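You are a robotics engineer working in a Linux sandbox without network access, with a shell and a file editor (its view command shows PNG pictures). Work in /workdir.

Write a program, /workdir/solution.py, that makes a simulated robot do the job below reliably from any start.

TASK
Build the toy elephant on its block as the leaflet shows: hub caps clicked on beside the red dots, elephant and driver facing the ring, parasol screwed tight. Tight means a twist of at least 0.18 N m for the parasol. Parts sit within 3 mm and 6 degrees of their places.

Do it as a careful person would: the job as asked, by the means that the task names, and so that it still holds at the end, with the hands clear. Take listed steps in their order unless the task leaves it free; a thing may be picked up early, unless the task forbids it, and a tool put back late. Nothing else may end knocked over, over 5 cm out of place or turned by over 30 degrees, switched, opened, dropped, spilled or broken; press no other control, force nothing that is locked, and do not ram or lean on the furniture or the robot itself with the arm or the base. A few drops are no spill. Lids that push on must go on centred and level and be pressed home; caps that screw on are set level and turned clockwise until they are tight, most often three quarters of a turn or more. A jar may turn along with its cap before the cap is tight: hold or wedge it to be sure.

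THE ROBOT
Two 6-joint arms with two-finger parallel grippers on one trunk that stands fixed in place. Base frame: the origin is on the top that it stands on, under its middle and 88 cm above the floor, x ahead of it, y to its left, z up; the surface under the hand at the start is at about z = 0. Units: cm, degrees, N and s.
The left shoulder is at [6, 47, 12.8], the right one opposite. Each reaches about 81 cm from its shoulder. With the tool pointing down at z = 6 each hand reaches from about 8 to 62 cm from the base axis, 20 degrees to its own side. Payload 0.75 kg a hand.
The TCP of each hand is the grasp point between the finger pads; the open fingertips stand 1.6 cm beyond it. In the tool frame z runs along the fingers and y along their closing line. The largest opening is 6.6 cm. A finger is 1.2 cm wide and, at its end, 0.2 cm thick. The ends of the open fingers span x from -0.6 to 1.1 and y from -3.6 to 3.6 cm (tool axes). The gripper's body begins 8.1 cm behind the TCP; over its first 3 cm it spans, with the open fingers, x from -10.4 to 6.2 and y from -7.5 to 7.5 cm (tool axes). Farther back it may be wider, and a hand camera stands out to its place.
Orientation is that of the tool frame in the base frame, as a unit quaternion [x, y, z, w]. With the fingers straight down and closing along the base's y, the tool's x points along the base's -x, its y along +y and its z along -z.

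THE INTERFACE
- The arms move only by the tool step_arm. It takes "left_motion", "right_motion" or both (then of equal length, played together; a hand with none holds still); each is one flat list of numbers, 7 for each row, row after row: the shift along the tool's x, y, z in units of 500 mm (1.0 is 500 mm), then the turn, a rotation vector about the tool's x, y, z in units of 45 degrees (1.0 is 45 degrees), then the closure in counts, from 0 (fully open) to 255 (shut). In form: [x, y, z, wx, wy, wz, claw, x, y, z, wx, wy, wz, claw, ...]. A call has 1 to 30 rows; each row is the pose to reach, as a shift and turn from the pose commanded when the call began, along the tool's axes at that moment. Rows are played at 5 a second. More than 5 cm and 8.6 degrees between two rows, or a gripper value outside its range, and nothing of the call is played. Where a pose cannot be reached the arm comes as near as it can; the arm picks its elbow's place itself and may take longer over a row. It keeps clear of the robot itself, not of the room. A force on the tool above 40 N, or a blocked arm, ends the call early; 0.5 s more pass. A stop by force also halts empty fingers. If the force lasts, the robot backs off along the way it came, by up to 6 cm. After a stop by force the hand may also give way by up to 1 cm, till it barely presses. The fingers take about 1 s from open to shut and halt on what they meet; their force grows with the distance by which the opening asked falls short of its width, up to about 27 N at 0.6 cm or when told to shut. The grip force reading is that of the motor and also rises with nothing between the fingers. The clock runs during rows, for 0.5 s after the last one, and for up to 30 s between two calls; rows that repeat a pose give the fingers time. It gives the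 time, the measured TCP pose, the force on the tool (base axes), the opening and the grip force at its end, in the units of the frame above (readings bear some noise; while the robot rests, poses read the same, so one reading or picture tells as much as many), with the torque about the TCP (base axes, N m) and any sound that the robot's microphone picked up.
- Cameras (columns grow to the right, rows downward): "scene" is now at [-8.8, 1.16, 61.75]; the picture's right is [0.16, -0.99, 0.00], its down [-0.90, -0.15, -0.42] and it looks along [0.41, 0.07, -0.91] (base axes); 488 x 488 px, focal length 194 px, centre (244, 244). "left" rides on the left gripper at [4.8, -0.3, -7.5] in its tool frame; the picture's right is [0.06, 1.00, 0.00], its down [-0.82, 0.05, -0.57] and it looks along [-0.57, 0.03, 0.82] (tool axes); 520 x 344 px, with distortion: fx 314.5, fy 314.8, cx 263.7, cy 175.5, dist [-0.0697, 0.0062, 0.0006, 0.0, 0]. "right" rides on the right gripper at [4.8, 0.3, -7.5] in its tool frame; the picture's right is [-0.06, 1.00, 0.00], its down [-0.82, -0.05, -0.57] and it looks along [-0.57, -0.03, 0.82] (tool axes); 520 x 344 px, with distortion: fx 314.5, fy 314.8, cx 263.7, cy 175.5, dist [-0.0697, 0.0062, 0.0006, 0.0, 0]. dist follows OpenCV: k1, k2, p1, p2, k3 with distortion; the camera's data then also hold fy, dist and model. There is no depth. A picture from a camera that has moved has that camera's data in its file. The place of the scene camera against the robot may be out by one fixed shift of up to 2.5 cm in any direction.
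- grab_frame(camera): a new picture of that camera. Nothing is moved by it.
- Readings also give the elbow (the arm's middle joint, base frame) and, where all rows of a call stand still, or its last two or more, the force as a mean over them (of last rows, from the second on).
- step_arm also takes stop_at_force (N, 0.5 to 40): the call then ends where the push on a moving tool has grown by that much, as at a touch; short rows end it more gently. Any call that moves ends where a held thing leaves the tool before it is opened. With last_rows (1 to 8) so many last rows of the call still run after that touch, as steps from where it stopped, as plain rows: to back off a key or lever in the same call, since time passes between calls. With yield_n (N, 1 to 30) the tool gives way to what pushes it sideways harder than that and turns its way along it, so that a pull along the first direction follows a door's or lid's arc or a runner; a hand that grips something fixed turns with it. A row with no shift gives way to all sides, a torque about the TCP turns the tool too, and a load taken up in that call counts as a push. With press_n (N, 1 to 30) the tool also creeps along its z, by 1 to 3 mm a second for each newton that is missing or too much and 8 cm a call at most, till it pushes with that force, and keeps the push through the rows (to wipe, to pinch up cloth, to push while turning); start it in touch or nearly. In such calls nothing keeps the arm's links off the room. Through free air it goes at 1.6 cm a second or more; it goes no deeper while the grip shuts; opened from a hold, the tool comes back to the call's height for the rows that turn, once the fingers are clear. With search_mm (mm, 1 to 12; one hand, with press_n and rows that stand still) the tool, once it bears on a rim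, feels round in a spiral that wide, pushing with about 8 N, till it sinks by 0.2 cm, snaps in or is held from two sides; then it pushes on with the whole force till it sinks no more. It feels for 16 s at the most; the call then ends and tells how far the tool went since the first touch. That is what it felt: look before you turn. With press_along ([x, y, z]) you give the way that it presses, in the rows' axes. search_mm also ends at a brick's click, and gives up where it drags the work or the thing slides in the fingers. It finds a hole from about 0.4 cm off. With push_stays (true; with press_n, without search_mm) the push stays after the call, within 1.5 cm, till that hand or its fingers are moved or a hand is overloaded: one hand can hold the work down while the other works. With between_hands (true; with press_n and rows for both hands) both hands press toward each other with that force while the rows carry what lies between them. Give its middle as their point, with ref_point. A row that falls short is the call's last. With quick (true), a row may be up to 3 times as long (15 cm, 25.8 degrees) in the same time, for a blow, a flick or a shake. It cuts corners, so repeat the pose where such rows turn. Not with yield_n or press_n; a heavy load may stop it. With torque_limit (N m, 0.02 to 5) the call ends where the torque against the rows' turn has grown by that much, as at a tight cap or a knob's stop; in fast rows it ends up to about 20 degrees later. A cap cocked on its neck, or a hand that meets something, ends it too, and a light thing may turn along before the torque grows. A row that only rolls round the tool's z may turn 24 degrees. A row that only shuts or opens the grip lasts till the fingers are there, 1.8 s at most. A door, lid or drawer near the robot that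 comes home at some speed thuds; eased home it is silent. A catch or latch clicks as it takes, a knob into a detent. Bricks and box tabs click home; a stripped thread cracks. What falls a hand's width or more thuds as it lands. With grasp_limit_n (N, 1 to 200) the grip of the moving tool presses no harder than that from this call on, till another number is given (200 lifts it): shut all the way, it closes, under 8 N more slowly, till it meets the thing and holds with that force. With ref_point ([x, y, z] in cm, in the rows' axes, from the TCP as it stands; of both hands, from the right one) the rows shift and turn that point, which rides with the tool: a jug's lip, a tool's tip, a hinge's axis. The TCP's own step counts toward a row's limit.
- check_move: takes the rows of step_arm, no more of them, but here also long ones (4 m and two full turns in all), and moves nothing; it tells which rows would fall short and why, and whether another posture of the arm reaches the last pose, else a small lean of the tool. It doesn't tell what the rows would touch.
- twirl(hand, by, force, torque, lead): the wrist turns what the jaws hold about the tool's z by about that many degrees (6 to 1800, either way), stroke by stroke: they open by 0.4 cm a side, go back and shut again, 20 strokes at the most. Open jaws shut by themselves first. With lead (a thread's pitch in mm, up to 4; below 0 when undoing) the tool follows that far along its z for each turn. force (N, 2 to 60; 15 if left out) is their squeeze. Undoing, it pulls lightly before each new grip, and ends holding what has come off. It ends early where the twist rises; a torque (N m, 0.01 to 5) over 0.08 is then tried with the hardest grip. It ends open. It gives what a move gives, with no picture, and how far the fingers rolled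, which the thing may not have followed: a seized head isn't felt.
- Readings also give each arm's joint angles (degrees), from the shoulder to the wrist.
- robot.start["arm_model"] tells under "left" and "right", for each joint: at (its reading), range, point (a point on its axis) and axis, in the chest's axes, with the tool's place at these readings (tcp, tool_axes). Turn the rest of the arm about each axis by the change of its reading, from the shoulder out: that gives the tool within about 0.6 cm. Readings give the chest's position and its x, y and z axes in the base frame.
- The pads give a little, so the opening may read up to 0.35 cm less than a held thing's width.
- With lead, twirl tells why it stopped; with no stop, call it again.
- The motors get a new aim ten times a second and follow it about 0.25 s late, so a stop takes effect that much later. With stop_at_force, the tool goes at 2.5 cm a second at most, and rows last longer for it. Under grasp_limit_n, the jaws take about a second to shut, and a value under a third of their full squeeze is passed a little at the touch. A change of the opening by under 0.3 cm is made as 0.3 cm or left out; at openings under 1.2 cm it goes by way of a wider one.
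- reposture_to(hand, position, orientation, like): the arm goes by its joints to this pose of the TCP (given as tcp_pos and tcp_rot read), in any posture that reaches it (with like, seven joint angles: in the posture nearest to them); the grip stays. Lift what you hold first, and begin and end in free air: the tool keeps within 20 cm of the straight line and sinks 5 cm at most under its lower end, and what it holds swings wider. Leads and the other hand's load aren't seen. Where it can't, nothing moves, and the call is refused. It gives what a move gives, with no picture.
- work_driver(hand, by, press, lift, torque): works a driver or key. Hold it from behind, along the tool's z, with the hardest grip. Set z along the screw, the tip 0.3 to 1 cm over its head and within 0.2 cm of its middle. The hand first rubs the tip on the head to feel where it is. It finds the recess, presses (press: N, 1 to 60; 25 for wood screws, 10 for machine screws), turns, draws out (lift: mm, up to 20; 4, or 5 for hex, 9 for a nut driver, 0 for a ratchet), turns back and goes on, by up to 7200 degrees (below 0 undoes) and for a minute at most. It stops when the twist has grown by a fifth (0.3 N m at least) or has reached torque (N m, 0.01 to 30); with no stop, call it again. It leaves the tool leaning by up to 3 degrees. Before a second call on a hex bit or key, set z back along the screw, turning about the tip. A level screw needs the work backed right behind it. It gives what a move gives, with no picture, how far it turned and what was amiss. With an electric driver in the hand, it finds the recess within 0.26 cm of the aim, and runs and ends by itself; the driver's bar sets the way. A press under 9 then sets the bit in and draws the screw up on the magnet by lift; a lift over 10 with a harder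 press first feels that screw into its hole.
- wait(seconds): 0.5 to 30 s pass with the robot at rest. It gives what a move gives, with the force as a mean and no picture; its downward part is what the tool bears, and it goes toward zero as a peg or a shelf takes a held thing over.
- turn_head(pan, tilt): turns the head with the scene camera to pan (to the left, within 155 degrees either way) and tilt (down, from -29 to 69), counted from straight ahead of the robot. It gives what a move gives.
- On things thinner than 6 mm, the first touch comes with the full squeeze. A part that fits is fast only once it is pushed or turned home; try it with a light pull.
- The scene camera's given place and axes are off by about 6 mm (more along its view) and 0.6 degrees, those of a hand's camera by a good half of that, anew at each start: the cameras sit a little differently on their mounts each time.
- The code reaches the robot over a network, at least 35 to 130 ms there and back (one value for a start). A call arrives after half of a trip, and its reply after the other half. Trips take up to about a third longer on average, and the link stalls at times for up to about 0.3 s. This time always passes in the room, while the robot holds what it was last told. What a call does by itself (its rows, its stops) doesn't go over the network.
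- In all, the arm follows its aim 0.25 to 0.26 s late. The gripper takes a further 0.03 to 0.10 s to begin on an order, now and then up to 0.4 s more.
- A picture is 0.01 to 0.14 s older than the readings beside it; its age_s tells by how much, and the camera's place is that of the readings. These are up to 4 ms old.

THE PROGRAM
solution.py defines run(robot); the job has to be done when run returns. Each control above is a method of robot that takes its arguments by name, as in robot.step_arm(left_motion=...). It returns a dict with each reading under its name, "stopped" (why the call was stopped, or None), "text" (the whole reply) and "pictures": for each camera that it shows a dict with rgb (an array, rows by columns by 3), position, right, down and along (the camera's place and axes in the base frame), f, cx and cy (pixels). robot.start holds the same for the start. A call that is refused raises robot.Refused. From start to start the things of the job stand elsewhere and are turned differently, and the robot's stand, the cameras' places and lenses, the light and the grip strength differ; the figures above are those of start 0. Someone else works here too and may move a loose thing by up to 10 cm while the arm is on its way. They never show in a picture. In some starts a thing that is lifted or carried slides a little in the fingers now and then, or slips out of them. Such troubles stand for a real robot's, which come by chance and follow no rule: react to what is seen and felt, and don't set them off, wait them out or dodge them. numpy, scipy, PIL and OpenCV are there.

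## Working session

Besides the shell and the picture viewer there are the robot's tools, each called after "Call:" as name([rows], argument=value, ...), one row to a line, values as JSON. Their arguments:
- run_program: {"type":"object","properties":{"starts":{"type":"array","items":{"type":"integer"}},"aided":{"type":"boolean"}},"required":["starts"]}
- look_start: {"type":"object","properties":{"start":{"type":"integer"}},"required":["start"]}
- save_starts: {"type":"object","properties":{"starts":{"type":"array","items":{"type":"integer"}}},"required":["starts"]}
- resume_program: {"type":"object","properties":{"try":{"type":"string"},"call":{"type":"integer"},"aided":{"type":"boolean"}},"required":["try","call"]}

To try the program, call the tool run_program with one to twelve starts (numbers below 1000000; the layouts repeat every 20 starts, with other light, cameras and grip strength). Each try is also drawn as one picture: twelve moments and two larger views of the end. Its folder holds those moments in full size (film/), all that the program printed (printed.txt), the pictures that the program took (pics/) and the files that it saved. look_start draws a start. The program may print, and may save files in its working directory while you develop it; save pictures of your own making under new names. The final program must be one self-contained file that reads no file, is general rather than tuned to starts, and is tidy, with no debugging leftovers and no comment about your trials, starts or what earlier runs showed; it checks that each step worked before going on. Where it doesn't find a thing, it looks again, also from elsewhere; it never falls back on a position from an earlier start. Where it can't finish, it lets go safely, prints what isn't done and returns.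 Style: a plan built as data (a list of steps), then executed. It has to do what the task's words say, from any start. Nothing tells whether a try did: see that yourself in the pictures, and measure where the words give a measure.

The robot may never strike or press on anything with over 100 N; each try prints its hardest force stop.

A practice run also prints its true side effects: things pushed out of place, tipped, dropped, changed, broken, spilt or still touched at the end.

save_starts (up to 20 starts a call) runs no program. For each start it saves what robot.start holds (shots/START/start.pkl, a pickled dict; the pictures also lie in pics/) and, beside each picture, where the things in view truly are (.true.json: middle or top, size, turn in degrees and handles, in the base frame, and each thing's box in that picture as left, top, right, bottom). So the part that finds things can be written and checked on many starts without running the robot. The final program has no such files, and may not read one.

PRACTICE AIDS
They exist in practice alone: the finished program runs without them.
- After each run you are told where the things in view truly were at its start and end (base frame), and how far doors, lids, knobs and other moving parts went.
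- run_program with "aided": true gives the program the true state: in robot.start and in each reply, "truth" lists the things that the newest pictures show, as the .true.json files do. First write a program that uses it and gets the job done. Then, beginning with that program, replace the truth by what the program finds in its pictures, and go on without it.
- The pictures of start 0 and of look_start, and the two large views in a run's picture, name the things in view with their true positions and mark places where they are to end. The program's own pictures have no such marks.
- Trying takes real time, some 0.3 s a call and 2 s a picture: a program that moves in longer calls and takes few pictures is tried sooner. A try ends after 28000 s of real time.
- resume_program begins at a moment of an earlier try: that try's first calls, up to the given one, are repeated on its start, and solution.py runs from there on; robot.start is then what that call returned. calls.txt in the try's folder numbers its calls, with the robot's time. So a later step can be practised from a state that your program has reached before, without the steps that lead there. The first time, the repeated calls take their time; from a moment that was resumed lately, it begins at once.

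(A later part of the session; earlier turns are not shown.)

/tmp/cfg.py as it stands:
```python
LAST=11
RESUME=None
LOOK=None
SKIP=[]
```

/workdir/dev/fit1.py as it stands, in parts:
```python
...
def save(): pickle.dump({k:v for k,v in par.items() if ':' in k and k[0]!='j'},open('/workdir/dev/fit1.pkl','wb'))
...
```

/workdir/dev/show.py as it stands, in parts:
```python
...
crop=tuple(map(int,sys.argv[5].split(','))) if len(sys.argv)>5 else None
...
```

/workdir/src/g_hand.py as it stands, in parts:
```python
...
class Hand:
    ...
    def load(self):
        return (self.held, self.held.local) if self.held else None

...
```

```bash
cd /workdir; cat src/e_belief.py src/f_scene.py
```

```text
# ---------------------------------------------------------------- what is known, and how well


def spread_of(shifts, turns, axes=np.eye(3)):
    """The covariance of a pose, from standard deviations along and about three axes."""
    return block_diag(*(axes @ np.diag(np.broadcast_to(v, 3) ** 2.0) @ axes.T for v in (shifts, turns)))


def spread_about(point, spread):
    """The covariance of a pose that strays so much about one of its points."""
    lever = adjoint(shift(point))
    return lever @ spread @ lever.T


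class Node:
    """A pose in its parent's frame, or in the base frame."""

    def __init__(self, local=np.eye(4), parent=None):
        self.local, self.parent, self.slot = local, parent, None

    @property
    def pose(self):
        return self.local if self.parent is None else self.parent.pose @ self.local

    def effect(self):
        return np.eye(6)

    def correct(self, change):
        self.local = self.local @ nudge(change)


class Linkage(Node):
    """An arm whose joints truly stand at fixed offsets from their readings."""

    def __init__(self, side):
        super().__init__()
        self.side, self.joints, self.offsets = side, np.zeros(6), np.zeros(6)

    def effect(self):
        return jacobian(self.side, self.joints + self.offsets)

    def correct(self, change):
        self.offsets = self.offsets + change
        self.local = tool_pose(self.side, self.joints + self.offsets)


class Belief:
    """A Kalman filter over a tree of poses: the arms, the cameras and the things."""

    def __init__(self):
        self.nodes, self.cov = [], np.zeros((0, 0))

    def add(self, node, spread=np.zeros((6, 6))):
        node.slot = slice(len(self.cov), len(self.cov) + 6)
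        self.nodes.append(node)
        self.cov = block_diag(self.cov, spread)
        return node

    def slopes(self, node):
        """How a node's pose, along its own axes, depends on every unknown."""
        if node is None:
            return np.zeros((6, len(self.cov)))
        slopes = adjoint(inv(node.local)) @ self.slopes(node.parent)
        slopes[:, node.slot] += node.effect()
        return slopes

    def relative(self, base, node):
        """A node's pose in another's frame, how it depends on the unknowns, and its covariance."""
        pose = node.pose if base is None else inv(base.pose) @ node.pose
        slopes = self.slopes(node) - adjoint(inv(pose)) @ self.slopes(base)
        return pose, slopes, slopes @ self.cov @ slopes.T

    def learn(self, slopes, before, change, after):
        """Takes in that a quantity of covariance `before` was found changed, with covariance `after`."""
        gain = self.cov @ np.linalg.solve(before, slopes).T
        self.cov = self.cov - gain @ (before - after) @ gain.T
        self.cov = (self.cov + self.cov.T) / 2
        for node in self.nodes:
            node.correct(gain[node.slot] @ change)

    def constrain(self, base, node, twists, values, noise):
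        """Takes in that some combinations of a node's shift and turn against another have these values."""
        slopes = np.atleast_2d(twists) @ self.relative(base, node)[1]
        noise = np.diag(np.broadcast_to(noise, len(slopes)) ** 2.0)
        self.learn(slopes, slopes @ self.cov @ slopes.T + noise, np.atleast_1d(values), 0 * noise)

    def loosen(self, node, spread):
        self.cov[node.slot, node.slot] += spread

    def fade(self, node, kept, spread):
        """Lets a node drift back toward its parent's pose and its usual covariance."""
        node.local = nudge(twist_of(node.local) * kept)
        self.cov[node.slot] *= kept
        self.cov[:, node.slot] *= kept
        self.loosen(node, spread * (1 - kept ** 2))

    def reset(self, node, parent, local, spread):
        node.parent, node.local = parent, local
        self.cov[node.slot] = self.cov[:, node.slot] = 0
        self.loosen(node, spread)

    def attach(self, node, parent):
        """From now on the node rides with this parent."""
        local, slopes, _ = self.relative(parent, node)
        change = np.eye(len(self.cov))
        change[node.slot] = slopes
        node.parent, node.local, self.cov = parent, local, change @ self.cov @ change.T


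# ---------------------------------------------------------------- fitting a shape to a picture

Fit = namedtuple("Fit", "change spread share support points")


def pixel_slopes(picture, points, pose):
    """How the pixels of a shape's points move with its shift and turn."""
    moves = np.concatenate([np.broadcast_to(np.eye(3), (len(points), 3, 3)),
                            np.radians(np.cross(np.eye(3), points[:, None]))], 1)
    moved = picture.project(apply(pose, points[:, None] + moves * 1e-3))
    return np.swapaxes(moved - picture.project(apply(pose, points))[:, None], 1, 2) / 1e-3


def viewing_error(shape, pose):
    """The part of a fit's error that more edge points do not average out."""
    ray = inv(pose)[:3, 3] - shape.middle
    spread = spread_of(0.0008 * norm(ray), 0.1 + 0.25 / shape.radius)
    spread[:3, :3] += np.outer(ray, ray) * (0.002 + 0.004 / shape.radius) ** 2
    return spread_about(shape.middle, spread)


def align(picture, shape, pose, spread, others):
    """Fits a shape to the picture's edges, from a pose in the camera's frame with this covariance."""
    change, left = np.zeros(6), spread
    sway = pixel_slopes(picture, shape.middle[None], pose)[0]
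    stray = np.sqrt(np.trace(sway @ spread @ sway.T) / 2)
    if stray > 5:
        distance = norm(apply(pose, shape.middle))
        matcher = Matcher(picture, shape, distance, shadow(picture, others, 0, distance - shape.radius))
        slid = matcher.slide(pose, 3.5 * stray)[2]
        moved = np.diff(picture.project(np.array([apply(p, shape.middle) for p in (pose, slid)])), axis=0)[0]
        gain = spread @ sway.T @ inv(sway @ spread @ sway.T + np.eye(2) * (1 + matcher.cell) ** 2)
        change, left = gain @ moved, spread - gain @ sway @ spread
    firmness = block_diag(inv(spread), 1 / 0.3 ** 2)
    random = np.random.default_rng(0)
    for _ in range(6):
        here = pose @ nudge(change)
        edges = visible_edges(picture, shape, here, others)
        if len(edges.points) < 12:
            return Fit(change, spread, 0.0, 0.0, len(edges.points))
        pixels, normals = edge_pixels(picture, edges, here)
        slopes = np.einsum("na,nak->nk", normals, pixel_slopes(picture, edges.points, here))
        stray = np.sqrt(np.percentile(((slopes @ left) * slopes).sum(1), 80))
        offsets, strength, brighter = find_edges(picture, edges, pixels, normals, int(np.clip(2.8 * stray + 2, 3, 16)))
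        offsets = offsets + (slopes @ change)[:, None]
        width = max(0.7, 0.45 * stray)
        starts = change + random.multivariate_normal(np.zeros(6), left, 400 if stray > 1 else 1, method="eigh")
        starts[0] = change
        few = slice(None, None, len(pixels) // 200 + 1)
        misses = offsets[few] - (starts @ slopes[few].T)[..., None]
        scores = np.log(0.15 + (strength[few] * np.exp(-0.5 * (misses / width) ** 2)).sum(2)) @ edges.weights[few]
        tries = [climb(np.r_[start, 0], firmness, slopes, edges.weights, offsets, strength, brighter, width)
                 for start in starts[np.argsort(-scores)[:5]]]
        _, state, information, support = max(tries, key=lambda result: result[0])
        moved, change = np.percentile(abs(slopes @ (state[:6] - change)), 90), state[:6]
        after = inv(information)[:6, :6]
        if stray < 1.2 and moved < 0.7:
            break
        left = left * min(0.25, (max(moved, 0.5) / stray / 2) ** 2) + after
    return Fit(change, after, support / edges.weights.sum(), support, len(edges.points))


def climb(state, firmness, slopes, weights, offsets, strength, brighter, width):
    """Moves a pose onto the nearest suitable edges; its seventh number is how far bright areas bleed out."""
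    for width in np.geomspace(width, 0.7, 7):
        misses = offsets + brighter * state[6] - (slopes @ state[:6])[:, None]
        shares = strength * np.exp(-0.5 * (misses / width) ** 2)
        total = shares.sum(1) + 1e-12
        trust = weights * total / (total + 0.1)
        rows = np.c_[slopes, -(shares * brighter).sum(1) / total]
        pull = rows.T * trust / (3 * width ** 2)
        information = firmness + pull @ rows
        state = state + np.linalg.solve(information, pull @ ((shares * misses).sum(1) / total) - firmness @ state)
    score = weights @ np.log(1 + total / 0.1) / 3 - state @ firmness @ state / 2
    return score, state, information, trust.sum()


# ---------------------------------------------------------------- the things on the table

# spins: how many turns about z look alike (0 for a round thing); ups: the ways up that it can rest.
Kind = namedtuple("Kind", "solids spins ups")
KINDS = {
    "leaflet": Kind(leaflet_solids, 1, [Z]),
    "block": Kind(stand_solids, 1, [Z]),
    "cart": Kind(cart_solids, 1, [Z]),
    "rest": Kind(rest_solids, 1, [Z]),
    "rack": Kind(rack_solids, 1, [Z]),
    "holder": Kind(holder_solids, 4, [Z]),
    "elephant": Kind(elephant_solids, 1, [Z, (0.1, 1, 0), (0.1, -1, 0)]),
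    "saddle": Kind(saddle_solids, 2, [Z, -Z, X, Y]),
    "parasol": Kind(parasol_solids, 0, [X, (0.64, 0, -0.77), (0.94, 0, 0.35)]),
    "seat": Kind(seat_solids, 0, [Z, -Z, (1, 0, 0.17)]),
    "driver": Kind(driver_solids, 1, [Z, -X, (-0.5, 0.87, 0), (-0.5, -0.87, 0), (0.97, 0, 0.25)]),
    "axle": Kind(axle_solids, 0, [(0.97, 0, -0.25), Z]),
    "wheel": Kind(wheel_solids, 0, [Z, X]),
    "cap": Kind(cap_solids, 0, [X, Z]),
}

# Where the fixtures hold the parts: the fixture, the part's pose in it, and its play in cm and degrees.
ENDS = {"front": -1, "rear": 1}
STEADY = ("leaflet", "block", "cart")
NESTS = {"cart": ("block", np.eye(4), (0.1, 0.08, 0.02), (0.1, 0.1, 0.8)),
         "parasol": ("holder", shift(0, 0, 0.62), (0.08, 0.08, 0.04), (2, 2, 0))}
for end, sign in ENDS.items():
    NESTS[f"{end} axle"] = ("rest", shift(-4.0, 3.4 * sign, 3.0) @ ry(90), (0.04, 0.06, 0.25), (0.8, 0.8, 0))
    NESTS[f"{end} wheel"] = ("rack", shift(3.0, 3.4 * sign, 3.0) @ ry(90), (0.06, 0.1, 0.12), (2, 2.5, 0))
    NESTS[f"{end} cap"] = ("rack", shift(-2.42, 3.4 * sign, 3.0) @ ry(-90), (0.05, 0.06, 0.15), (2, 1, 0))


class Thing(Node):
    def __init__(self, name):
        super().__init__()
        self.name, self.kind = name, KINDS[name.split()[-1]]
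        self.shape = shape_of(self.kind.solids)
        self.found, self.new, self.confirmed, self.fit = False, True, False, None

    @property
    def middle(self):
        return apply(self.pose, self.shape.middle)

    def resting(self, up):
        """Its pose on the table with this way up, and with its middle over the origin."""
        pose = turn_onto(up, Z) if angle_between(up, Z) < 179 else rx(180)
        return shift(*-apply(pose, self.shape.middle)[:2], -apply(pose, self.shape.vertices)[:, 2].min()) @ pose

    def on_table(self, pose, aside, yaw):
        """The covariance of this pose on the table, when it may have slid and turned so much."""
        upright = self.kind.ups[0] is Z and pose[2, 2] > 0.99
        height, tilt = (0.02, 0.15) if upright else (0.1, 4)
        return spread_about(self.shape.middle, spread_of((aside, aside, height), (tilt, tilt, yaw), pose[:3, :3].T))


class Camera(Node):
    """A camera on its mount, which sits a little off the place that the robot reports."""

    def __init__(self, name, mount, parent=None):
        super().__init__(mount, parent)
        self.name, self.mount, self.table_tint = name, mount, None


class Scene(Belief):
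    """The things, the hands and the cameras, as the pictures have shown them."""

    def __init__(self):
        super().__init__()
        self.hands, self.sounds = {}, ""
        names = ["leaflet", "block", "rest", "rack", "elephant", "saddle", "holder", "parasol", "seat", "driver"]
        names += [name for name in NESTS if name not in names]
        self.things = {name: self.add(Thing(name)) for name in names}

    def __getitem__(self, name):
        return self.things[name]

    def family(self, thing):
        """A thing and all that rides on it."""
        riders = [other for other in self.things.values() if other.parent is thing and other.found]
        return [thing] + [member for rider in riders for member in self.family(rider)]

    def forget(self, thing):
        """Takes a thing, and all that it holds, as no longer found."""
        for member in self.family(thing):
            member.found = member.confirmed = False

    def obstacles(self, but=()):
        """The robot's mast and the things that are found, as (shape, pose)."""
        things = [thing for thing in self.things.values() if thing.found and thing not in but]
        return [(shape_of(mast_solids), np.eye(4)), *((thing.shape, thing.pose) for thing in things)]

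    def bodies(self, camera, but=(), everything=False):
        """All that may hide something from a camera, as (shape, pose in the camera's frame)."""
        bodies = self.obstacles(but)
        for hand in self.hands.values():
            bodies.append((hand.fingers, hand.tool.pose))
            if hand.camera is not camera:
                bodies.append((shape_of(hand_solids), hand.tool.pose))
        view = inv(camera.pose)
        return [(shape, view @ pose) for shape, pose in bodies
                if everything or apply(view @ pose, shape.middle)[2] > -shape.radius]

    def fit(self, camera, picture, node, shape, others, slack):
        """Fits a node's shape to a picture; gives the fit and a function that takes it in."""
        pose, slopes, spread = self.relative(camera, node)
        spread = spread + viewing_error(shape, pose) + slack
        fit = align(picture, shape, pose, spread, others)

        def accept():
            self.loosen(node, slack)
            self.learn(slopes, spread, fit.change, fit.spread)
        return fit, accept

    def measure(self, camera, picture, thing, slack=None):
        """Whether a picture shows the thing where it should be; None if too little of it could show."""
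        others = self.bodies(camera, [thing])
        fit, accept = self.fit(camera, picture, thing, thing.shape, others, 0)
        if slack is not None and fit.share < SURE_SHARE:
            loose, accept_loose = self.fit(camera, picture, thing, thing.shape, others, slack)
            if loose.share > fit.share + 0.07:
                fit, accept = loose, accept_loose
        thing.fit = fit
        if fit.points < 25:
            return None
        if fit.share > LEAST_SHARE:
            accept()
        return fit.share > LEAST_SHARE

    def in_view(self, camera, picture, farthest):
        """The things near enough to be measured in a picture, the largest first."""
        sizes = {}
        for thing in self.things.values():
            middle = apply(inv(camera.pose), thing.middle)
            size = thing.shape.radius / norm(middle) * picture.focal[0]
            if thing.found and 2 < middle[2] < farthest and picture.inside(picture.project(middle), -size / 3):
                sizes[thing] = size
        return sorted(sizes, key=sizes.get, reverse=True)

    def match(self, camera, picture, thing, riders, near):
        """The best match for a thing that holds these riders, in all of a picture that nothing else explains."""
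        shape = Shape(*thing.shape.solids,
                      *(placed(local, solid) for rider, local in riders for solid in rider.shape.solids))
        others = self.bodies(camera, [thing, *(rider for rider, _ in riders)])
        taken = shadow(picture, others, 1) | ~picture.table_area(camera.pose)
        view, matches, trials = inv(camera.pose), [], []
        rests = [rz(yaw) @ thing.resting(up) for up in thing.kind.ups
                 for spins in [thing.kind.spins if abs(up[2]) == 1 else 1]
                 for yaw in (np.arange(0, 360 / spins, 15) if spins else [0])]
        for place, distance in seeds(picture, camera.pose, shape, taken, near):
            matcher = Matcher(picture, shape, distance, taken)
            reach = 0.7 * shape.radius / distance * picture.focal[0] + 2
            matches += [matcher.slide_level(camera.pose, shift(*place[:2], 0) @ rest, reach) for rest in rests]
        for score, pose in sorted(matches, key=lambda match: -match[0]):
            if len(trials) < 6 and score > 0 and all(apart(pose, trial.pose) for trial in trials):
                spread = thing.on_table(pose, 0.006 * norm(pose[:3, 3] - camera.pose[:3, 3]), 6)
                fit = align(picture, shape, view @ pose, spread + 9 * viewing_error(shape, view @ pose), others)
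                tiny = shape.radius / norm(pose[:3, 3] - camera.pose[:3, 3]) * picture.focal[0] < 9
                usual = 1.0 if angle_between(pose[2, :3], thing.kind.ups[0]) < 5 or not thing.new else 0.7
                trials.append(Match(score * usual * (0.25 if tiny else fit.share ** 2), pose, fit, riders, tiny))
        return max(trials, key=lambda trial: trial.score, default=None)

    def search(self, camera, picture, thing, near=None):
        """Looks for a thing anywhere on the table, or near some place."""
        nested = [(self[name], nest[1]) for name, nest in NESTS.items()
                  if nest[0] == thing.name and (self[name].new or self[name].parent is thing)]
        choices = [nested] + [[]] * (thing.name == "holder" and bool(nested))
        matches = [self.match(camera, picture, thing, choice, near) for choice in choices]
        best = max(filter(None, matches), key=lambda match: match.score, default=None)
        if best is None or (best.fit.share < LEAST_SHARE and not best.tiny):
            return False
        self.reset(thing, None, best.pose, thing.on_table(best.pose, 10, 30))
        pose, slopes, before = self.relative(camera, thing)
        gain = before @ inv(before + best.fit.spread + viewing_error(thing.shape, pose))
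        self.learn(slopes, before + 1e-8 * np.eye(6), gain @ best.fit.change, before - gain @ before)
        thing.found, thing.new, thing.fit = True, False, best.fit
        for rider, _ in nested:
            rider.found, rider.new, rider.parent = False, True, None
        for rider, local in best.riders:
            self.reset(rider, thing, local, spread_of(*NESTS[rider.name][2:]))
            rider.found, rider.new, rider.confirmed = True, False, True
        return True


Match = namedtuple("Match", "score pose fit riders tiny")
SURE_SHARE, LEAST_SHARE, HEAD_SHARE = 0.5, 0.38, 0.3


def apart(pose, other):
    step = twist_of(inv(pose) @ other)
    return norm(step[:3]) > 1.5 or norm(step[3:]) > 25


def seeds(picture, camera, shape, taken, near):
    """Places on the table where a picture has unexplained patches of a shape's colours, with their distances."""
    shares = np.bincount(shape.skin[1], minlength=8) / len(shape.skin[1])
    colours = [colour for colour in range(HOLE) if shares[colour] > 0.1]
    evidence = picture.likeness[colours].max(0) * ~taken
    height = shape.middle[2] - shape.vertices[:, 2].min()
    size = shape.radius / camera[2, 3] * picture.focal[0] * 0.8
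    evidence = cv2.GaussianBlur(evidence, (0, 0), max(size / 2.5, 1)) - cv2.GaussianBlur(evidence, (0, 0), size)
    found, best = [], evidence.max()
    for _ in range(30):
        _, peak, _, pixel = cv2.minMaxLoc(evidence)
        if peak < max(0.04, 0.25 * best) or len(found) == 10:
            break
        cv2.circle(evidence, pixel, int(size) + 2, 0, -1)
        place = on_level(camera, picture.rays(pixel), min(height, 4))
        if near is None or norm(place[:2] - near[0][:2]) < near[1]:
            found.append((place, norm(place - camera[:3, 3])))
    return found
```

```bash
cd /workdir; cat dev/ov.sh dev/lg.sh dev/hooks.py dev/replay.py dev/mk.py; bash dev/ov.sh 027_start25 2>&1 | head -80
```

```text
#!/bin/bash
# ov.sh run [from to]: an outline of a run
/workdir/dev/lg.sh $1 ${2:-0} ${3:-99999} | awk '/STEP|DONE|PICK|PUT|SLIDE|TROUBLE|RECOVER|HUNT|INSPECT|END|REPLY|CONFIRM.*False/' | sed 's/ z \[.*//; s/^\[\([0-9]*\) [0-9]*\]/\1/; s/ cost / c/; s/ lean / l/; s/REPLY step_arm//' | cut -c1-90 | awk '/STEP/{printf "\n"} {printf "%s; ", $0} END{print ""}'
#!/bin/bash
# lg.sh run from to : the log, with the look lines cut to the parts that matter
awk -v a=${2:-0} -v b=${3:-99999} '{n=substr($1,2)+0; if (substr($1,1,1)=="[" && n>=a && n<=b) print}' /workdir/runs/$1/log.txt | python3 -c "
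import sys,re
keep=sys.argv[1].split(',') if len(sys.argv)>1 and sys.argv[1] else None
for l in sys.stdin:
    l=re.sub(r' +',' ',l.rstrip()).replace('[ ','[').replace('rows/pace ','').replace('right','R').replace('left','L').replace('front_','f').replace('rear_','r')
    if ' look ' in l:
        w=l.split(); l=' '.join(w[:4]+[x for x in w[4:-2] if not x.endswith('?') and (x.endswith('!') or keep is None or any(k in x for k in keep))])
    print(l[:210])
" "$4"
# ======== development hooks (never part of the final program)
import pickle, time, os, sys, traceback
np.set_printoptions(precision=2, suppress=True, linewidth=200)
LOG = open('log.txt', 'w', buffering=1)
def log(*a): print(f'[{DEV.calls} {DEV.clock:.0f}]', *a, file=LOG)
class DEV:
    calls = 0; clock = 0; looks = 0; job = None; cpu = 0
class Spy:
    def __init__(s, robot): s.r = robot; s.start = robot.start; s.Refused = robot.Refused
    def __getattr__(s, k):
        def f(**kw):
            r = getattr(s.r, k)(**kw); DEV.calls += 1; DEV.clock = r.get('clock', DEV.clock)
            known = ('stopped','text','clock','pictures','chest position','chest axes','head pan, tilt','truth','taken','stops so far')
            odd = {a: b for a, b in r.items() if a not in known and 'joints allow' not in a and not a.split('_', 1)[-1] in ('tcp_pos','tcp_rot','ft_force','torque','opening','grip_force','joint angles','elbow','mean force','mean torque')}
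            if r.get('stopped') or odd: log('REPLY', k, r.get('stopped'), odd)
            if k == 'grab_frame': DEV.frame = r['pictures'][kw['camera']]
            return r
        return f
def freeze(scene):
    idx = {id(n): i for i, n in enumerate(scene.nodes)}
    enc = lambda v: ('@node', idx[id(v)]) if isinstance(v, Node) else v
    skip = ('kind', 'shape', 'fit', 'slot', 'robot', 'scene', 'linkage', 'tool', 'camera', 'reply')
    d = lambda o: {k: enc(v) for k, v in vars(o).items() if k not in skip}
    return dict(cov=scene.cov.copy(), nodes=[d(n) for n in scene.nodes], hands={s: d(h) for s, h in scene.hands.items()})
def thaw(scene, st):
    dec = lambda v: scene.nodes[v[1]] if isinstance(v, tuple) and len(v) == 2 and isinstance(v[0], str) and v[0] == '@node' else v
    scene.cov = st['cov'].copy()
    for o, d in [*zip(scene.nodes, st['nodes']), *((scene.hands[s], st['hands'][s]) for s in SIDES)]:
        for k, v in d.items(): setattr(o, k, dec(v))
def wrap_method(cls, name, after=None, before=None):
    f = getattr(cls, name)
    def g(self, *a, **k):
        b = before(self, *a, **k) if before else None
        r = f(self, *a, **k)
        if after: after(self, r, b, *a, **k)
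        return r
    setattr(cls, name, g)
def _look_before(self, hand, slacks=None, **k):
    return pickle.dumps(freeze(self.scene)), {t.name: v for t, v in (slacks or {}).items()}, time.process_time()
def _look_after(self, seen, b, hand, slacks=None, **k):
    os.makedirs('looks', exist_ok=True)
    pickle.dump(dict(side=hand.side, before=b[0], slacks=b[1], after=freeze(self.scene), frame=DEV.frame), open(f'looks/{DEV.calls}.pkl', 'wb'))
    log('look', hand.side, ' '.join(f"{t.name.replace(' ','_')}:{t.fit.share:.2f}/{t.fit.points}{'' if v else '?' if v is None else '!'}" for t, v in seen.items()), 'cpu %.1f' % (time.process_time() - b[2]))
wrap_method(Eyes, 'look', _look_after, _look_before)
def _search_after(self, r, b, camera, picture, thing, near=None):
    log('search', camera.name, thing.name, r, *((thing.middle, 'up', thing.pose[2, :3], 'share %.2f' % thing.fit.share) if r else ()))
    os.makedirs('looks', exist_ok=True)
    pickle.dump(dict(side=camera.name, before=b, thing=thing.name, after=freeze(self), frame=DEV.frame), open(f'looks/{DEV.calls}_{thing.name.replace(" ","_")}.pkl', 'wb'))
wrap_method(Scene, 'search', _search_after, lambda self, *a, **k: pickle.dumps(freeze(self)))
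_trouble_init = Trouble.__init__
def _ti(self, *a): _trouble_init(self, *a); log('TROUBLE', *a)
Trouble.__init__ = _ti
"""offline copies of saved states"""
import sys; sys.path.insert(0,'/workdir/dev')
from lib import *
_h=open('/workdir/dev/hooks.py').read()
exec(_h[_h.index('def freeze'):_h.index('def wrap_method')])
class Fake:
    def __init__(s): s.start=pickle.load(open('/workdir/shots/0/start.pkl','rb'))
def world():
    r=Fake(); sc=Scene(); L,R=(Hand(r,sc,s) for s in SIDES); eyes=Eyes(r,sc)
    return sc,L,R,eyes
def load(path,which='before'):
    d=pickle.load(open(path,'rb')); sc,L,R,eyes=world()
    st=d[which]; thaw(sc,pickle.loads(st) if isinstance(st,bytes) else st)
    cam=eyes.head if d['side']=='scene' else sc.hands[d['side']].camera
    p=Picture(d['frame']); p.table_tint=cam.table_tint if cam.table_tint is not None else p.measure_table()
    if d['side']!='scene' and which=='before': sc.hands[d['side']].take_pose(p.read_pose@inv(cam.mount))
    return sc,L,R,eyes,cam,p,d
"""mk.py last [resume=run_dir:k | resume=run_dir:k:lookcall] [skip=..] [extra files]"""
import sys,subprocess,pickle
last=int(sys.argv[1]); res=None; skip=[]; extra=[]; look=None
for a in sys.argv[2:]:
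    if a.startswith('resume='):
        d,k,*l=a[7:].split(':'); res=f'/workdir/runs/{d}/states/{k}.pkl'
        if l: look=(f'/workdir/runs/{d}/looks/{l[0]}.pkl',int(l[0]))
        print('resume',d,'call',look[1] if l else pickle.load(open(res,'rb'))['calls'])
    elif a.startswith('skip='): skip=list(map(int,a[5:].split(',')))
    else: extra.append(a)
open('/tmp/cfg.py','w').write(f'LAST={last}\nRESUME={res!r}\nLOOK={look!r}\nSKIP={skip}\n')
subprocess.run(['python3','dev/build.py','dev/hooks.py','/tmp/cfg.py','dev/x_job.py',*extra])

15 STEP front axle; 15 PICK saddle L c1.1 l-30; 26 PUT saddle [6. 18. 3.2] [0. 0. 1.]; 34 PICK front axle L c2.4 l-110; 63 DONE front axle [0.18 0.04 0.68]; 
65 STEP rear axle; 65 PICK rear axle L c1.5 l-110; 94 DONE rear axle [0.17 0.05 0.3 ]; 
96 STEP front wheel; 96 PICK front wheel R c1.6 l60; 135 DONE front wheel [0.11 0.08 1.66]; 
139 STEP rear wheel; 139 PICK rear wheel R c3.1 l60; 185 DONE rear wheel [-0.04 0.09 0.57]; 
188 STEP front cap; 188 PICK front cap R c3.9 l70; 241 TROUBLE the front cap does not go in; 241 RECOVER; 246 PUT front cap [18. -5.24 0.8 ] [1. 0. 0.]; 
256 STEP front cap; 256 PICK front cap R c2.6 l70; 311 TROUBLE the front cap does not go in; 311 RECOVER; 316 PUT front cap [18. -5.24 0.8 ] [1. 0. 0.]; 
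326 STEP front cap; 326 PICK front cap R c3.2 l70; 385 TROUBLE the front cap does not go in; 385 RECOVER; 390 TROUBLE there is no place to put the front cap down; 390 RECOVER; 392 TROUBLE there is no place to put the front cap down; 392 RECOVER; 394 TROUBLE there is no place to put the front cap down; 396 CONFIRM front cap False; 396 HUNT front cap; 397 CONFIRM front cap False; 406 CONFIRM front cap False; 411 CONFIRM front cap False; 417 CONFIRM front cap False; 421 CONFIRM front cap False; 427 CONFIRM front cap False; 431 CONFIRM front cap False; 431 TROUBLE the front cap is nowhere to be seen; 431 RECOVER; 435 PUT front cap [9. -6.76 0.8 ] [1. 0. 0.]; 441  None {'heard': 'thud'}; 442  None {'R hand out of reach, approached as far as the arm can': "row 7 (row 7: the arm; 447 HUNT front cap; 450 CONFIRM front cap False; 455 CONFIRM front cap False; 460 CONFIRM front cap False; 464 CONFIRM front cap False; 469 CONFIRM front cap False; 475 CONFIRM front cap False; 480 CONFIRM front cap False; 486 CONFIRM front cap False; 493 CONFIRM front cap False; 499 CONFIRM front cap False; 505 CONFIRM front cap False; 514 CONFIRM front cap False; 519 CONFIRM front cap False; 523 CONFIRM front cap False; 527 TROUBLE the front cap is nowhere to be seen; 527 RECOVER; 533 END ['front cap', 'rear cap', 'elephant', 'saddle', 'seat', 'driver', 'parasol'] cpu 6; 
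```

```bash
cd /workdir; cat dev/x_job.py; bash dev/lg.sh 027_start25 200 241 fcap,faxle,cart,fwheel | sed 's/ sd \[[^]]*\]//' | head -120
```

```text
def _mis(b, step):
    p, base = b.scene[step.part], b.scene[step.base]
    pose = inv(base.pose) @ p.pose
    alike = min(look_alikes(p), key=lambda t: norm(twist_of(inv(step.seat @ t) @ pose)[3:]))
    off = apply(pose @ inv(alike), step.tip) - apply(step.seat, step.tip)
    _, _, cov = b.scene.relative(base, p)
    J = pose[:3, :3] @ adjoint(shift(-apply(inv(alike), step.tip)))[:3]
    return 'tip', off, 'sd', np.sqrt(np.diag(J @ cov @ J.T)), 'rot', step.seat[:3,:3] @ twist_of(inv(step.seat) @ pose @ inv(alike))[3:]
def _after_look(self, seen, b, hand, slacks=None, **k):
    st = DEV.step
    if st and DEV.job.scene[st.part].found and norm(DEV.job.scene[st.part].pose[:3,3] - (DEV.job.scene[st.base].pose @ st.seat)[:3,3]) < st.travel + 4:
        log('   ', *_mis(DEV.job, st))
wrap_method(Eyes, 'look', _after_look)
def _after_follow(self, r, b, path, pace=1.0, free=True, **k):
    log('move', self.side, 'rows/pace', pace, 'err', (tool_pose(self.side, self.joints) - tool_pose(self.side, path[-1]))[:3, 3], 'at', self.tool.pose[:3, 3], 'F', self.force, 'op %.2f' % self.opening, *(['TWIST %.2f' % (self.torque @ self.tool.pose[:3, 2] / self.tool.pose[2, 2]), 'Mz', self.torque[2]] if pace == 0.6 else []), *(['local', twist_of(self.held.local)] if self.held and 0 else []))
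wrap_method(Hand, 'follow', _after_follow)
wrap_method(Hand, 'grip', lambda self, r, b, opening, *a, **k: log('grip', self.side, '%.2f ->' % opening, self.opening, self.reply[self.side + '_grip_force']))
wrap_method(Handler, 'approach', None, lambda self, part, hold: log('PICK', part.name, hold.hand.side, 'cost %.1f' % hold.cost, 'lean', round(np.degrees(np.arctan2(-hold.grip.pose[0,2], -hold.grip.pose[2,2]))), 'z', (part.pose @ hold.turned @ hold.grip.pose)[:3, 2]))
def save_state(b, k):
    os.makedirs('states', exist_ok=True)
    pickle.dump(dict(scene=freeze(b.scene), start=DEV.start, k=k, calls=DEV.calls, eyes=b.eyes.finger_looks, done=set(b.done), reply={h.side: {a: v for a, v in h.reply.items() if a != 'pictures'} for h in b.hands}), open(f'states/{k}.pkl', 'wb'))
    log('STATE', k)
def begin(robot):
    robot = Spy(robot); DEV.step = None
    if RESUME:
        st = pickle.load(open(RESUME, 'rb')); robot.start = st['start']; DEV.calls = st['calls']
        if LOOK: st['scene'] = pickle.load(open(LOOK[0], 'rb'))['after']; DEV.calls = LOOK[1]
    DEV.start = robot.start
    b = DEV.job = Builder(robot, [s for k, s in enumerate(PLAN) if k not in SKIP and k < LAST])
    if RESUME:
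        thaw(b.scene, st['scene']); b.eyes.finger_looks = st['eyes']; b.done = {n for n in st.get('done', {s.part for s in PLAN[:st['k']]}) if n in b.steps}
        for h in b.hands: h.reply = st['reply'][h.side]
    return b, 0
DEV.saved = 0
def _before_advance(self):
    save_state(self, DEV.saved); DEV.saved += 1
wrap_method(Builder, 'advance', None, _before_advance)
def _before_step(self, step): DEV.step = step; log('STEP', step.part)
wrap_method(Builder, 'carry_out', lambda self, r, b, step: log('DONE', step.part, np.array(self.misfit(step))), _before_step)
wrap_method(Builder, 'inspect', lambda self, r, b, step: log('INSPECT', step.part, self.scene[step.part].confirmed, np.array(self.misfit(step))))
wrap_method(Eyes, 'confirm', lambda self, r, b, thing: log('CONFIRM', thing.name, r))
wrap_method(Eyes, 'hunt', None, lambda self, thing: log('HUNT', thing.name))
wrap_method(Handler, 'put_down', None, lambda self, hand, pose: log('PUT', hand.held.name, pose[:3, 3], pose[2, :3]))
wrap_method(Handler, 'slide_aside', None, lambda self, f, *a: log('SLIDE', f.name))
wrap_method(Builder, 'recover', None, lambda self, step: (log('RECOVER'), save_state(self, f'r{DEV.calls}')))
_fit = Scene.fit
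def _fit_logged(self, camera, picture, node, *a):
    r = _fit(self, camera, picture, node, *a)
    if camera.name == 'scene': log('headfit', node.name, '%.2f/%d' % (r[0].share, r[0].points))
    return r
Scene.fit = _fit_logged
def run(robot):
    try:
        b, first = begin(robot)
        undone = b.build(); log('END', undone, 'cpu %.0f' % time.process_time())
        print('undone', undone, 'calls', DEV.calls)
    except Exception:
        log(traceback.format_exc()); print(traceback.format_exc()[-300:])
DEV.trace = open('trace.pkl', 'wb')
def _after_play(self, r, b, aims, **k):
    pickle.dump(dict(call=DEV.calls, side=self.side, done=r, aim=np.array(self.aim), last=np.array(aims[-1]), first=np.array(aims[0]), n=len(aims), q=self.joints.copy(), F=self.force, M=np.array(self.reply[self.side + '_torque']), held=self.held and self.held.name, lag=self.lag.copy()), DEV.trace); DEV.trace.flush()
wrap_method(Hand, 'play', _after_play)
[200 372] look R cart:0.54/118 faxle:0.78/69 fwheel:0.46/79 fcap:0.63/113
[200 372] tip [-1.21 0.73 1.9 ] rot [-0.03 -0.99 -0.09]
[201 378] move L 1.0 err [-0.04 -0.01 0.02] at [33.22 7.35 5.29] F [-1.7 2.1 -2. ] op 6.61
[202 378] look L cart:0.57/164 faxle:0.64/316 fwheel:0.52/38
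[202 378] tip [-1.34 0.69 1.88] rot [-0.17 -0.7 -0.18]
[203 380] move L 0.3 err [0.18 0. 0.11] at [33.45 4.64 5.35] F [2.6 -3.4 -1. ] op 6.61
[204 382] move L 0.3 err [0.04 0.04 -0.03] at [33.31 4.68 5.21] F [1.1 0. -2. ] op 6.61
[205 382] look L cart:0.57/168 faxle:0.64/387 fwheel:0.60/30
[205 382] tip [-1.38 0.63 1.82] rot [-0.23 -0.57 -0.42]
[206 384] grip L 0.00 -> 0.0 18.3
[207 386] move L 0.12 err [0.17 0.31 -0.3 ] at [33.45 3.51 4.93] F [-8.8 13.9 3.2] op 0.00
[208 388] move L 0.12 err [0.08 0.31 -0.3 ] at [33.36 3.5 4.94] F [0.2 7.3 -8. ] op 0.00
[209 388] look R cart:0.56/121 faxle:0.77/70 fwheel:0.56/81 fcap:0.64/116
[209 388] tip [-1.33 0.75 1.73] rot [0.19 -0.53 -0.83]
[210 391] move R 0.3 err [-0.08 0.06 -0.02] at [32.86 -8.96 5.4 ] F [1.3 3.5 -1.1] op 1.52
[211 391] look R cart:0.49/128 faxle:0.74/81 fwheel:0.51/141 fcap:0.64/116
[211 391] tip [0.06 0.02 1.66] rot [0.17 0.01 -0.1 ]
[212 393] move R 0.15 err [-0. -0.1 -0.22] at [32.93 -8.64 5.2 ] F [0.6 2.6 -1.1] op 1.52
[213 395] move R 0.15 err [0.03 0.04 0.15] at [32.97 -8.5 5.57] F [0.2 -1. -1.4] op 1.52
[214 397] move R 0.15 err [-0.07 -0.02 -0.04] at [32.86 -8.56 5.38] F [0.5 1.5 -1.8] op 1.52
[215 399] move R 0.15 err [-0.05 -0. -0. ] at [32.88 -8.54 5.42] F [-1. -1.4 -0.2] op 1.52
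[216 399] look R cart:0.49/130 faxle:0.75/77 fwheel:0.48/133 fcap:0.62/116
[216 399] tip [0.05 0.05 1.22] rot [-0.03 -0.3 0.11]
[217 401] move R 0.12 err [0.08 -0.46 -0.16] at [32.99 -8.09 5.26] F [-8.1 -16.9 2.6] op 1.52
[218 401] look R cart:0.51/130 faxle:0.76/77 fwheel:0.51/133 fcap:0.56/114
[218 401] tip [0.24 0.01 0.77] rot [0.54 -0.67 -0.2 ]
[219 403] move R 0.15 err [-0.06 0.02 -0.01] at [32.92 -8.54 5.42] F [-1. -1.9 -2.1] op 1.52
[220 403] look R cart:0.49/133 faxle:0.75/79 fwheel:0.50/132 fcap:0.55/114
[220 403] tip [0.04 0.04 1.23] rot [0.17 0.36 0.33]
[221 405] move R 0.12 err [0.12 -0.38 -0.11] at [33.08 -8.05 5.32] F [-7.9 -17.3 3.3] op 1.52
[222 405] look R cart:0.48/132 faxle:0.77/77 fwheel:0.49/127 fcap:0.54/117
[222 405] tip [0.19 0.07 0.74] rot [0.18 -0.36 0.32]
[223 408] move R 0.15 err [0.02 0.08 -0.05] at [33.05 -8.48 5.38] F [2.7 2.5 -2.8] op 1.52
[224 410] move R 0.15 err [0.04 -0.01 -0.01] at [33.07 -8.58 5.42] F [2.9 1.4 -2.3] op 1.52
[225 410] look R cart:0.49/128 faxle:0.73/83 fwheel:0.51/134 fcap:0.58/116
[225 410] tip [0.07 0.15 1.25] rot [0.34 0.22 -0.03]
[226 412] move R 0.15 err [0.06 -0.15 0.03] at [33.09 -8.7 5.44] F [-0.3 -2.6 -0.8] op 1.52
[227 414] move R 0.15 err [-0.01 0.05 0.08] at [33.03 -8.5 5.49] F [2.9 3.4 -0.3] op 1.52
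[228 416] move R 0.15 err [-0.11 0.01 -0.04] at [32.93 -8.53 5.38] F [0.5 1.9 -0.7] op 1.52
[229 418] move R 0.15 err [-0.08 0.05 -0. ] at [32.96 -8.5 5.42] F [-2.6 -1.9 -3.2] op 1.52
[230 418] look R cart:0.47/129 faxle:0.77/79 fwheel:0.51/135 fcap:0.56/116
[230 418] tip [0.02 0.03 1.17] rot [0.01 0.41 -0.12]
[231 420] move R 0.12 err [0.09 -0.35 -0.06] at [33.1 -7.98 5.34] F [-7.9 -17.8 3.1] op 1.52
[232 420] look R cart:0.50/117 faxle:0.77/78 fwheel:0.52/121 fcap:0.58/117
[232 420] tip [0.13 0.04 0.67] rot [0.45 -0.77 0.05]
[233 422] move R 0.15 err [-0.04 0.1 -0.03] at [33.1 -8.47 5.38] F [2.4 4.5 -1.1] op 1.52
[234 424] move R 0.15 err [-0. 0.08 0.01] at [33.14 -8.49 5.42] F [1. 2.9 -1.7] op 1.52
[235 424] look R cart:0.49/128 faxle:0.75/77 fwheel:0.49/131 fcap:0.56/118
[235 424] tip [0.02 0.1 1.17] rot [0.09 0.57 0.2 ]
[236 426] move R 0.12 err [0.11 -0.44 -0.13] at [33.21 -8.1 5.28] F [-8.9 -17.2 4.2] op 1.52
[237 426] look R cart:0.50/127 faxle:0.74/82 fwheel:0.47/129 fcap:0.54/117
[237 426] tip [0.2 0.09 0.78] rot [-0.2 -0.44 -0.02]
[238 429] move R 0.15 err [-0.02 0.06 0.04] at [33.13 -8.47 5.45] F [3.9 6.8 0.5] op 1.52
[239 429] look R cart:0.52/124 faxle:0.72/80 fwheel:0.53/137 fcap:0.54/117
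[239 429] tip [0.03 0.12 1.18] rot [0.01 0.32 0.29]
[240 431] move R 0.12 err [0.08 -0.42 -0.11] at [33.18 -8.04 5.29] F [-7.3 -15.9 2.7] op 1.52
[241 431] look R cart:0.50/129 faxle:0.76/80 fwheel:0.46/129 fcap:0.53/118
[241 431] tip [0.16 0.07 0.76] rot [0.07 -0.26 0.11]
[241 431] TROUBLE the front cap does not go in
[241 431] RECOVER
[241 431] STATE r241
```

```bash
cd /workdir; bash dev/ov.sh 027_start23 | grep cap;  bash dev/lg.sh 027_start23 200 330 cap,axle | sed 's/ sd \[[^]]*\]//' | awk '/PICK|tip|REPLY|TROUBLE/ || /move . 0.12/' | head -90; cat dev/show.py
```

```text
195 STEP front cap; 195 PICK front cap R c3.6 l70; 233  None {'heard': 'snap'}; 242 DONE front cap [0.2 0.11 0.37]; 
245 STEP rear cap; 245 PICK rear cap R c4.9 l70; 288  None {'heard': 'snap'}; 297 DONE rear cap [0.13 0.04 0.37]; 
423 STEP parasol; 423 PICK parasol R c1.6 l-50; 453 PICK parasol L c2.9 l-10; 615 DONE parasol [0.06 0.15 1.06]; 617 INSPECT front axle True [-0.02 0.07 0.48]; 617 INSPECT rear axle True [0.05 0.03 0.54]; 619 INSPECT front wheel True [0.13 0.07 1.81]; 621 INSPECT rear wheel True [0.09 0.09 1.15]; 623 INSPECT front cap True [0.1 0.01 1.21]; 625 INSPECT rear cap True [0.05 0.02 0.47]; 627 INSPECT elephant True [-0.03 0.03 1.28]; 627 INSPECT saddle True [0.03 0.05 0.76]; 627 INSPECT seat True [0.04 0.02 0.57]; 629 INSPECT driver True [0.01 0.04 0.64]; 631 INSPECT parasol True [0.06 0.13 0.32]; 632 END [] cpu 54; 
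[209 391] tip [-1.39 0.37 1.95] rot [-0.22 -0.71 0.06]
[211 397] tip [-1.41 0.46 1.99] rot [-0.44 -0.6 0.44]
[213 400] tip [-1.44 0.51 1.93] rot [-0.6 -0.55 0.45]
[215 404] move L 0.12 err [0.1 0.25 -0.19] at [28.93 8.37 5.01] F [-6.8 12.3 1.3] op 0.00
[216 406] move L 0.12 err [0.16 0.21 -0.13] at [28.99 8.34 5.07] F [-6.3 13.7 2.1] op 0.00
[217 406] tip [-1.59 0.51 1.86] rot [-0.26 -0.12 0.24]
[220 410] tip [-0.13 -0.04 1.64] rot [0.3 -0.13 0.17]
[224 416] tip [-0.08 -0.01 1.18] rot [-0.02 -0.21 -0.01]
[225 418] move R 0.12 err [0.07 -0.05 -0.06] at [29.64 -2.7 4.97] F [-13.5 -14.6 1.9] op 1.51
[226 418] tip [0. 0.06 0.36] rot [0.32 -0.18 0.05]
[227 420] move R 0.12 err [0.09 -0.45 -0.05] at [29.67 -2.65 4.96] F [-16.3 -23. 3.3] op 1.51
[228 420] tip [0.01 0.08 0.32] rot [0. -0.54 -0.15]
[229 422] move L 0.12 err [0.21 0.23 -0.1 ] at [29. 8.32 5.09] F [7.3 7.9 -7.6] op 0.00
[230 424] move R 0.12 err [0.07 -0.1 -0.02] at [29.65 -2.66 4.98] F [7. -2.1 -4.8] op 1.51
[231 424] tip [-0.01 0.09 0.32] rot [-0.12 -0.38 0.26]
[232 426] move L 0.12 err [0.24 0.24 -0.07] at [29.04 8.33 5.14] F [0.9 22.1 -3.7] op 0.00
[233 427] REPLY step_arm None {'heard': 'snap'}
[233 427] move R 0.12 err [0.07 -0. -0.01] at [29.65 -2.57 4.98] F [-6.2 -19. 6.1] op 1.51
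[234 427] tip [-0.01 0.09 0.24] rot [-0.18 0. 0.03]
[241 439] tip [0.04 0.13 0.24] rot [-0.19 0.06 0.12]
[242 439] tip [-0.03 0.1 0.2 ] rot [-0.36 -0.08 0.03]
[245 451] PICK rear cap R cost 4.9 lean 70 z [-0.11 0.32 -0.94]
[259 476] tip [-1.13 -0.75 1.84] rot [0.04 -0.66 -0.26]
[261 482] tip [-1.15 -0.74 1.89] rot [0.15 -0.74 0.06]
[263 485] tip [-1.17 -0.76 1.85] rot [0.19 -0.71 0.06]
[265 489] move L 0.12 err [0.05 0.26 -0.2 ] at [37.61 8.2 4.99] F [-8.4 9.9 2.3] op 0.00
[266 491] move L 0.12 err [0.09 0.25 -0.15] at [37.66 8.19 5.04] F [-7.8 14.1 1.7] op 0.00
[267 491] tip [-1.23 -0.84 1.72] rot [-0.01 -0.31 -0.11]
[271 497] tip [-0.07 -0.09 1.72] rot [-0.27 -0.11 -0.18]
[276 506] tip [0.03 -0.02 1.22] rot [-0.23 -0.13 -0.07]
[277 508] move R 0.12 err [0.04 -0.09 -0.07] at [38.05 -2.84 5.26] F [-17.8 -16.6 0.2] op 1.51
[278 508] tip [0. 0.02 0.37] rot [-0.62 -0.05 0.01]
[279 510] move R 0.12 err [0.11 -0.35 -0.07] at [38.09 -2.69 5.25] F [-21.4 -23. 2.6] op 1.51
[280 510] tip [0.01 0.06 0.25] rot [-0.08 -0.22 0.03]
[281 512] move L 0.12 err [0.26 0.3 -0.13] at [37.86 8.19 5.09] F [8.5 11.9 -5.2] op 0.00
[282 514] move R 0.12 err [0.09 -0.1 -0.05] at [38.09 -2.7 5.27] F [19.6 10.4 -0.3] op 1.51
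[283 514] tip [0. 0.06 0.26] rot [-0.1 -0.32 0.18]
[284 516] move L 0.12 err [0.27 0.28 -0.04] at [37.86 8.17 5.17] F [-2. 20.7 -2. ] op 0.00
[285 517] move R 0.12 err [0.06 -0.08 -0.03] at [38.06 -2.7 5.29] F [-5.9 -14.7 -1.1] op 1.51
[286 517] tip [-0.02 0.04 0.25] rot [-0.13 -0.31 0.2 ]
[287 519] move L 0.12 err [0.3 0.29 -0.03] at [37.89 8.17 5.2 ] F [-2.3 26.6 2.6] op 0.00
[288 521] REPLY step_arm None {'heard': 'snap'}
[288 521] move R 0.12 err [0.07 -0. -0.05] at [38.06 -2.61 5.27] F [19.8 3.3 1.2] op 1.51
[289 521] tip [-0.02 0.02 0.16] rot [-0.14 -0.15 0.19]
[296 533] tip [0.03 0.03 0.19] rot [-0.16 -0.15 0.1 ]
[297 533] tip [-0.04 0.02 0.13] rot [0.06 -0.36 0.13]
[300 546] PICK elephant L cost 0.9 lean 10 z [-0.16 -0.09 -0.98]
[313 568] tip [-0.06 0.02 2.43] rot [0.16 0.45 -0.13]
[315 571] tip [0.05 -0.04 1.12] rot [0. 0.02 -0.07]
[320 579] tip [0.08 0.05 0.72] rot [-0.02 -0.11 0.13]
[321 581] move L 0.12 err [-0.06 0.07 0.08] at [32.7 2.78 11.91] F [-11.8 16.6 -4.2] op 4.91
[322 581] tip [-0.07 0.04 -0. ] rot [0.04 0.03 -0.11]
[326 587] tip [-0.07 0.06 -0.05] rot [0.01 1.45 0.07]
[329 596] PICK saddle L cost 1.2 lean -10 z [0. 0.17 -0.98]
"""show.py run call[,call..] [things] : the looks with the fitted models drawn over them"""
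exec(open('/workdir/dev/replay.py').read())
run=sys.argv[1]; calls=sys.argv[2].split(','); names=sys.argv[3].replace('_',' ').split(',') if len(sys.argv)>3 and sys.argv[3]!='-' else None
scale=int(sys.argv[4]) if len(sys.argv)>4 else 2
crop=tuple(map(int,sys.argv[5].split(','))) if len(sys.argv)>5 else None
ims=[]
for c in calls:
    sc,L,R,eyes,cam,p,d=load(f'/workdir/runs/{run}/looks/{c}.pkl','after')
    view=inv(cam.pose)
    allb=sc.bodies(cam)
    if names==['none']: bodies=[]; 
    elif names: bodies=[b for n in names for b in allb if (n=='fingers' and b[0] is sc.hands[d['side']].fingers and np.allclose(b[1],view@sc.hands[d['side']].tool.pose)) or (n!='fingers' and b[0] is sc[n].shape and np.allclose(b[1],view@sc[n].pose))]
    else: bodies=allb
    im=overlay(p,bodies,scale,crop,[b for b in allb if all(b is not x for x in bodies)]) if bodies else Image.fromarray(p.rgb).resize((p.width*scale,p.height*scale),Image.BICUBIC).rotate(180)
    ImageDraw.Draw(im).text((4,4),c,fill=(255,255,0)); ims.append(im)
cols=max(1,min(len(ims),2100//ims[0].width)); rows=-(-len(ims)//cols)
S=Image.new('RGB',(cols*ims[0].width,rows*ims[0].height))
for k,im in enumerate(ims): S.paste(im,(k%cols*ims[0].width,k//cols*ims[0].height))
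S.save('/tmp/a.png')
```

```bash
cd /workdir; python3 dev/show.py 027_start25 216,218,230,232 "front cap,front axle,front wheel" 1 2>&1 | tail -3
```

```text
(no output)
```

View /tmp/a.png

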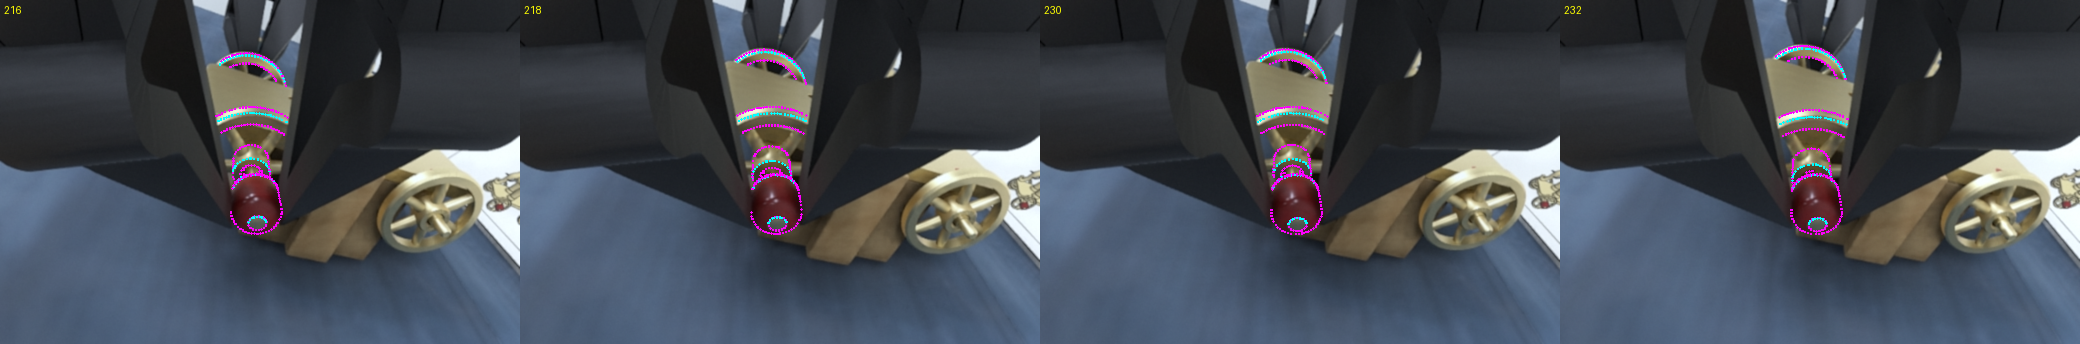

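```bash
cd /workdir; python3 dev/show.py 027_start25 209,211,216,218,230,232 none 1 ; python3 - <<'E'
import pickle,numpy as np
from PIL import Image,ImageDraw
ims=[]
for run,cs in (('027_start25',(209,211,216,218,232)),('027_start23',(217,220,224,226,234))):
  for c in cs:
    d=pickle.load(open(f'/workdir/runs/{run}/looks/{c}.pkl','rb'))
    im=Image.fromarray(d['frame']['rgb']).rotate(180).crop((215,110,295,240)).resize((400,650),Image.BICUBIC)
    ImageDraw.Draw(im).text((4,4),str(c),fill=(255,255,0)); ims.append(im)
S=Image.new('RGB',(2000,1300))
for k,im in enumerate(ims): S.paste(im,(k%5*400,k//5*650))
S.save('/tmp/a.png')
E
```

```text
(no output)
```

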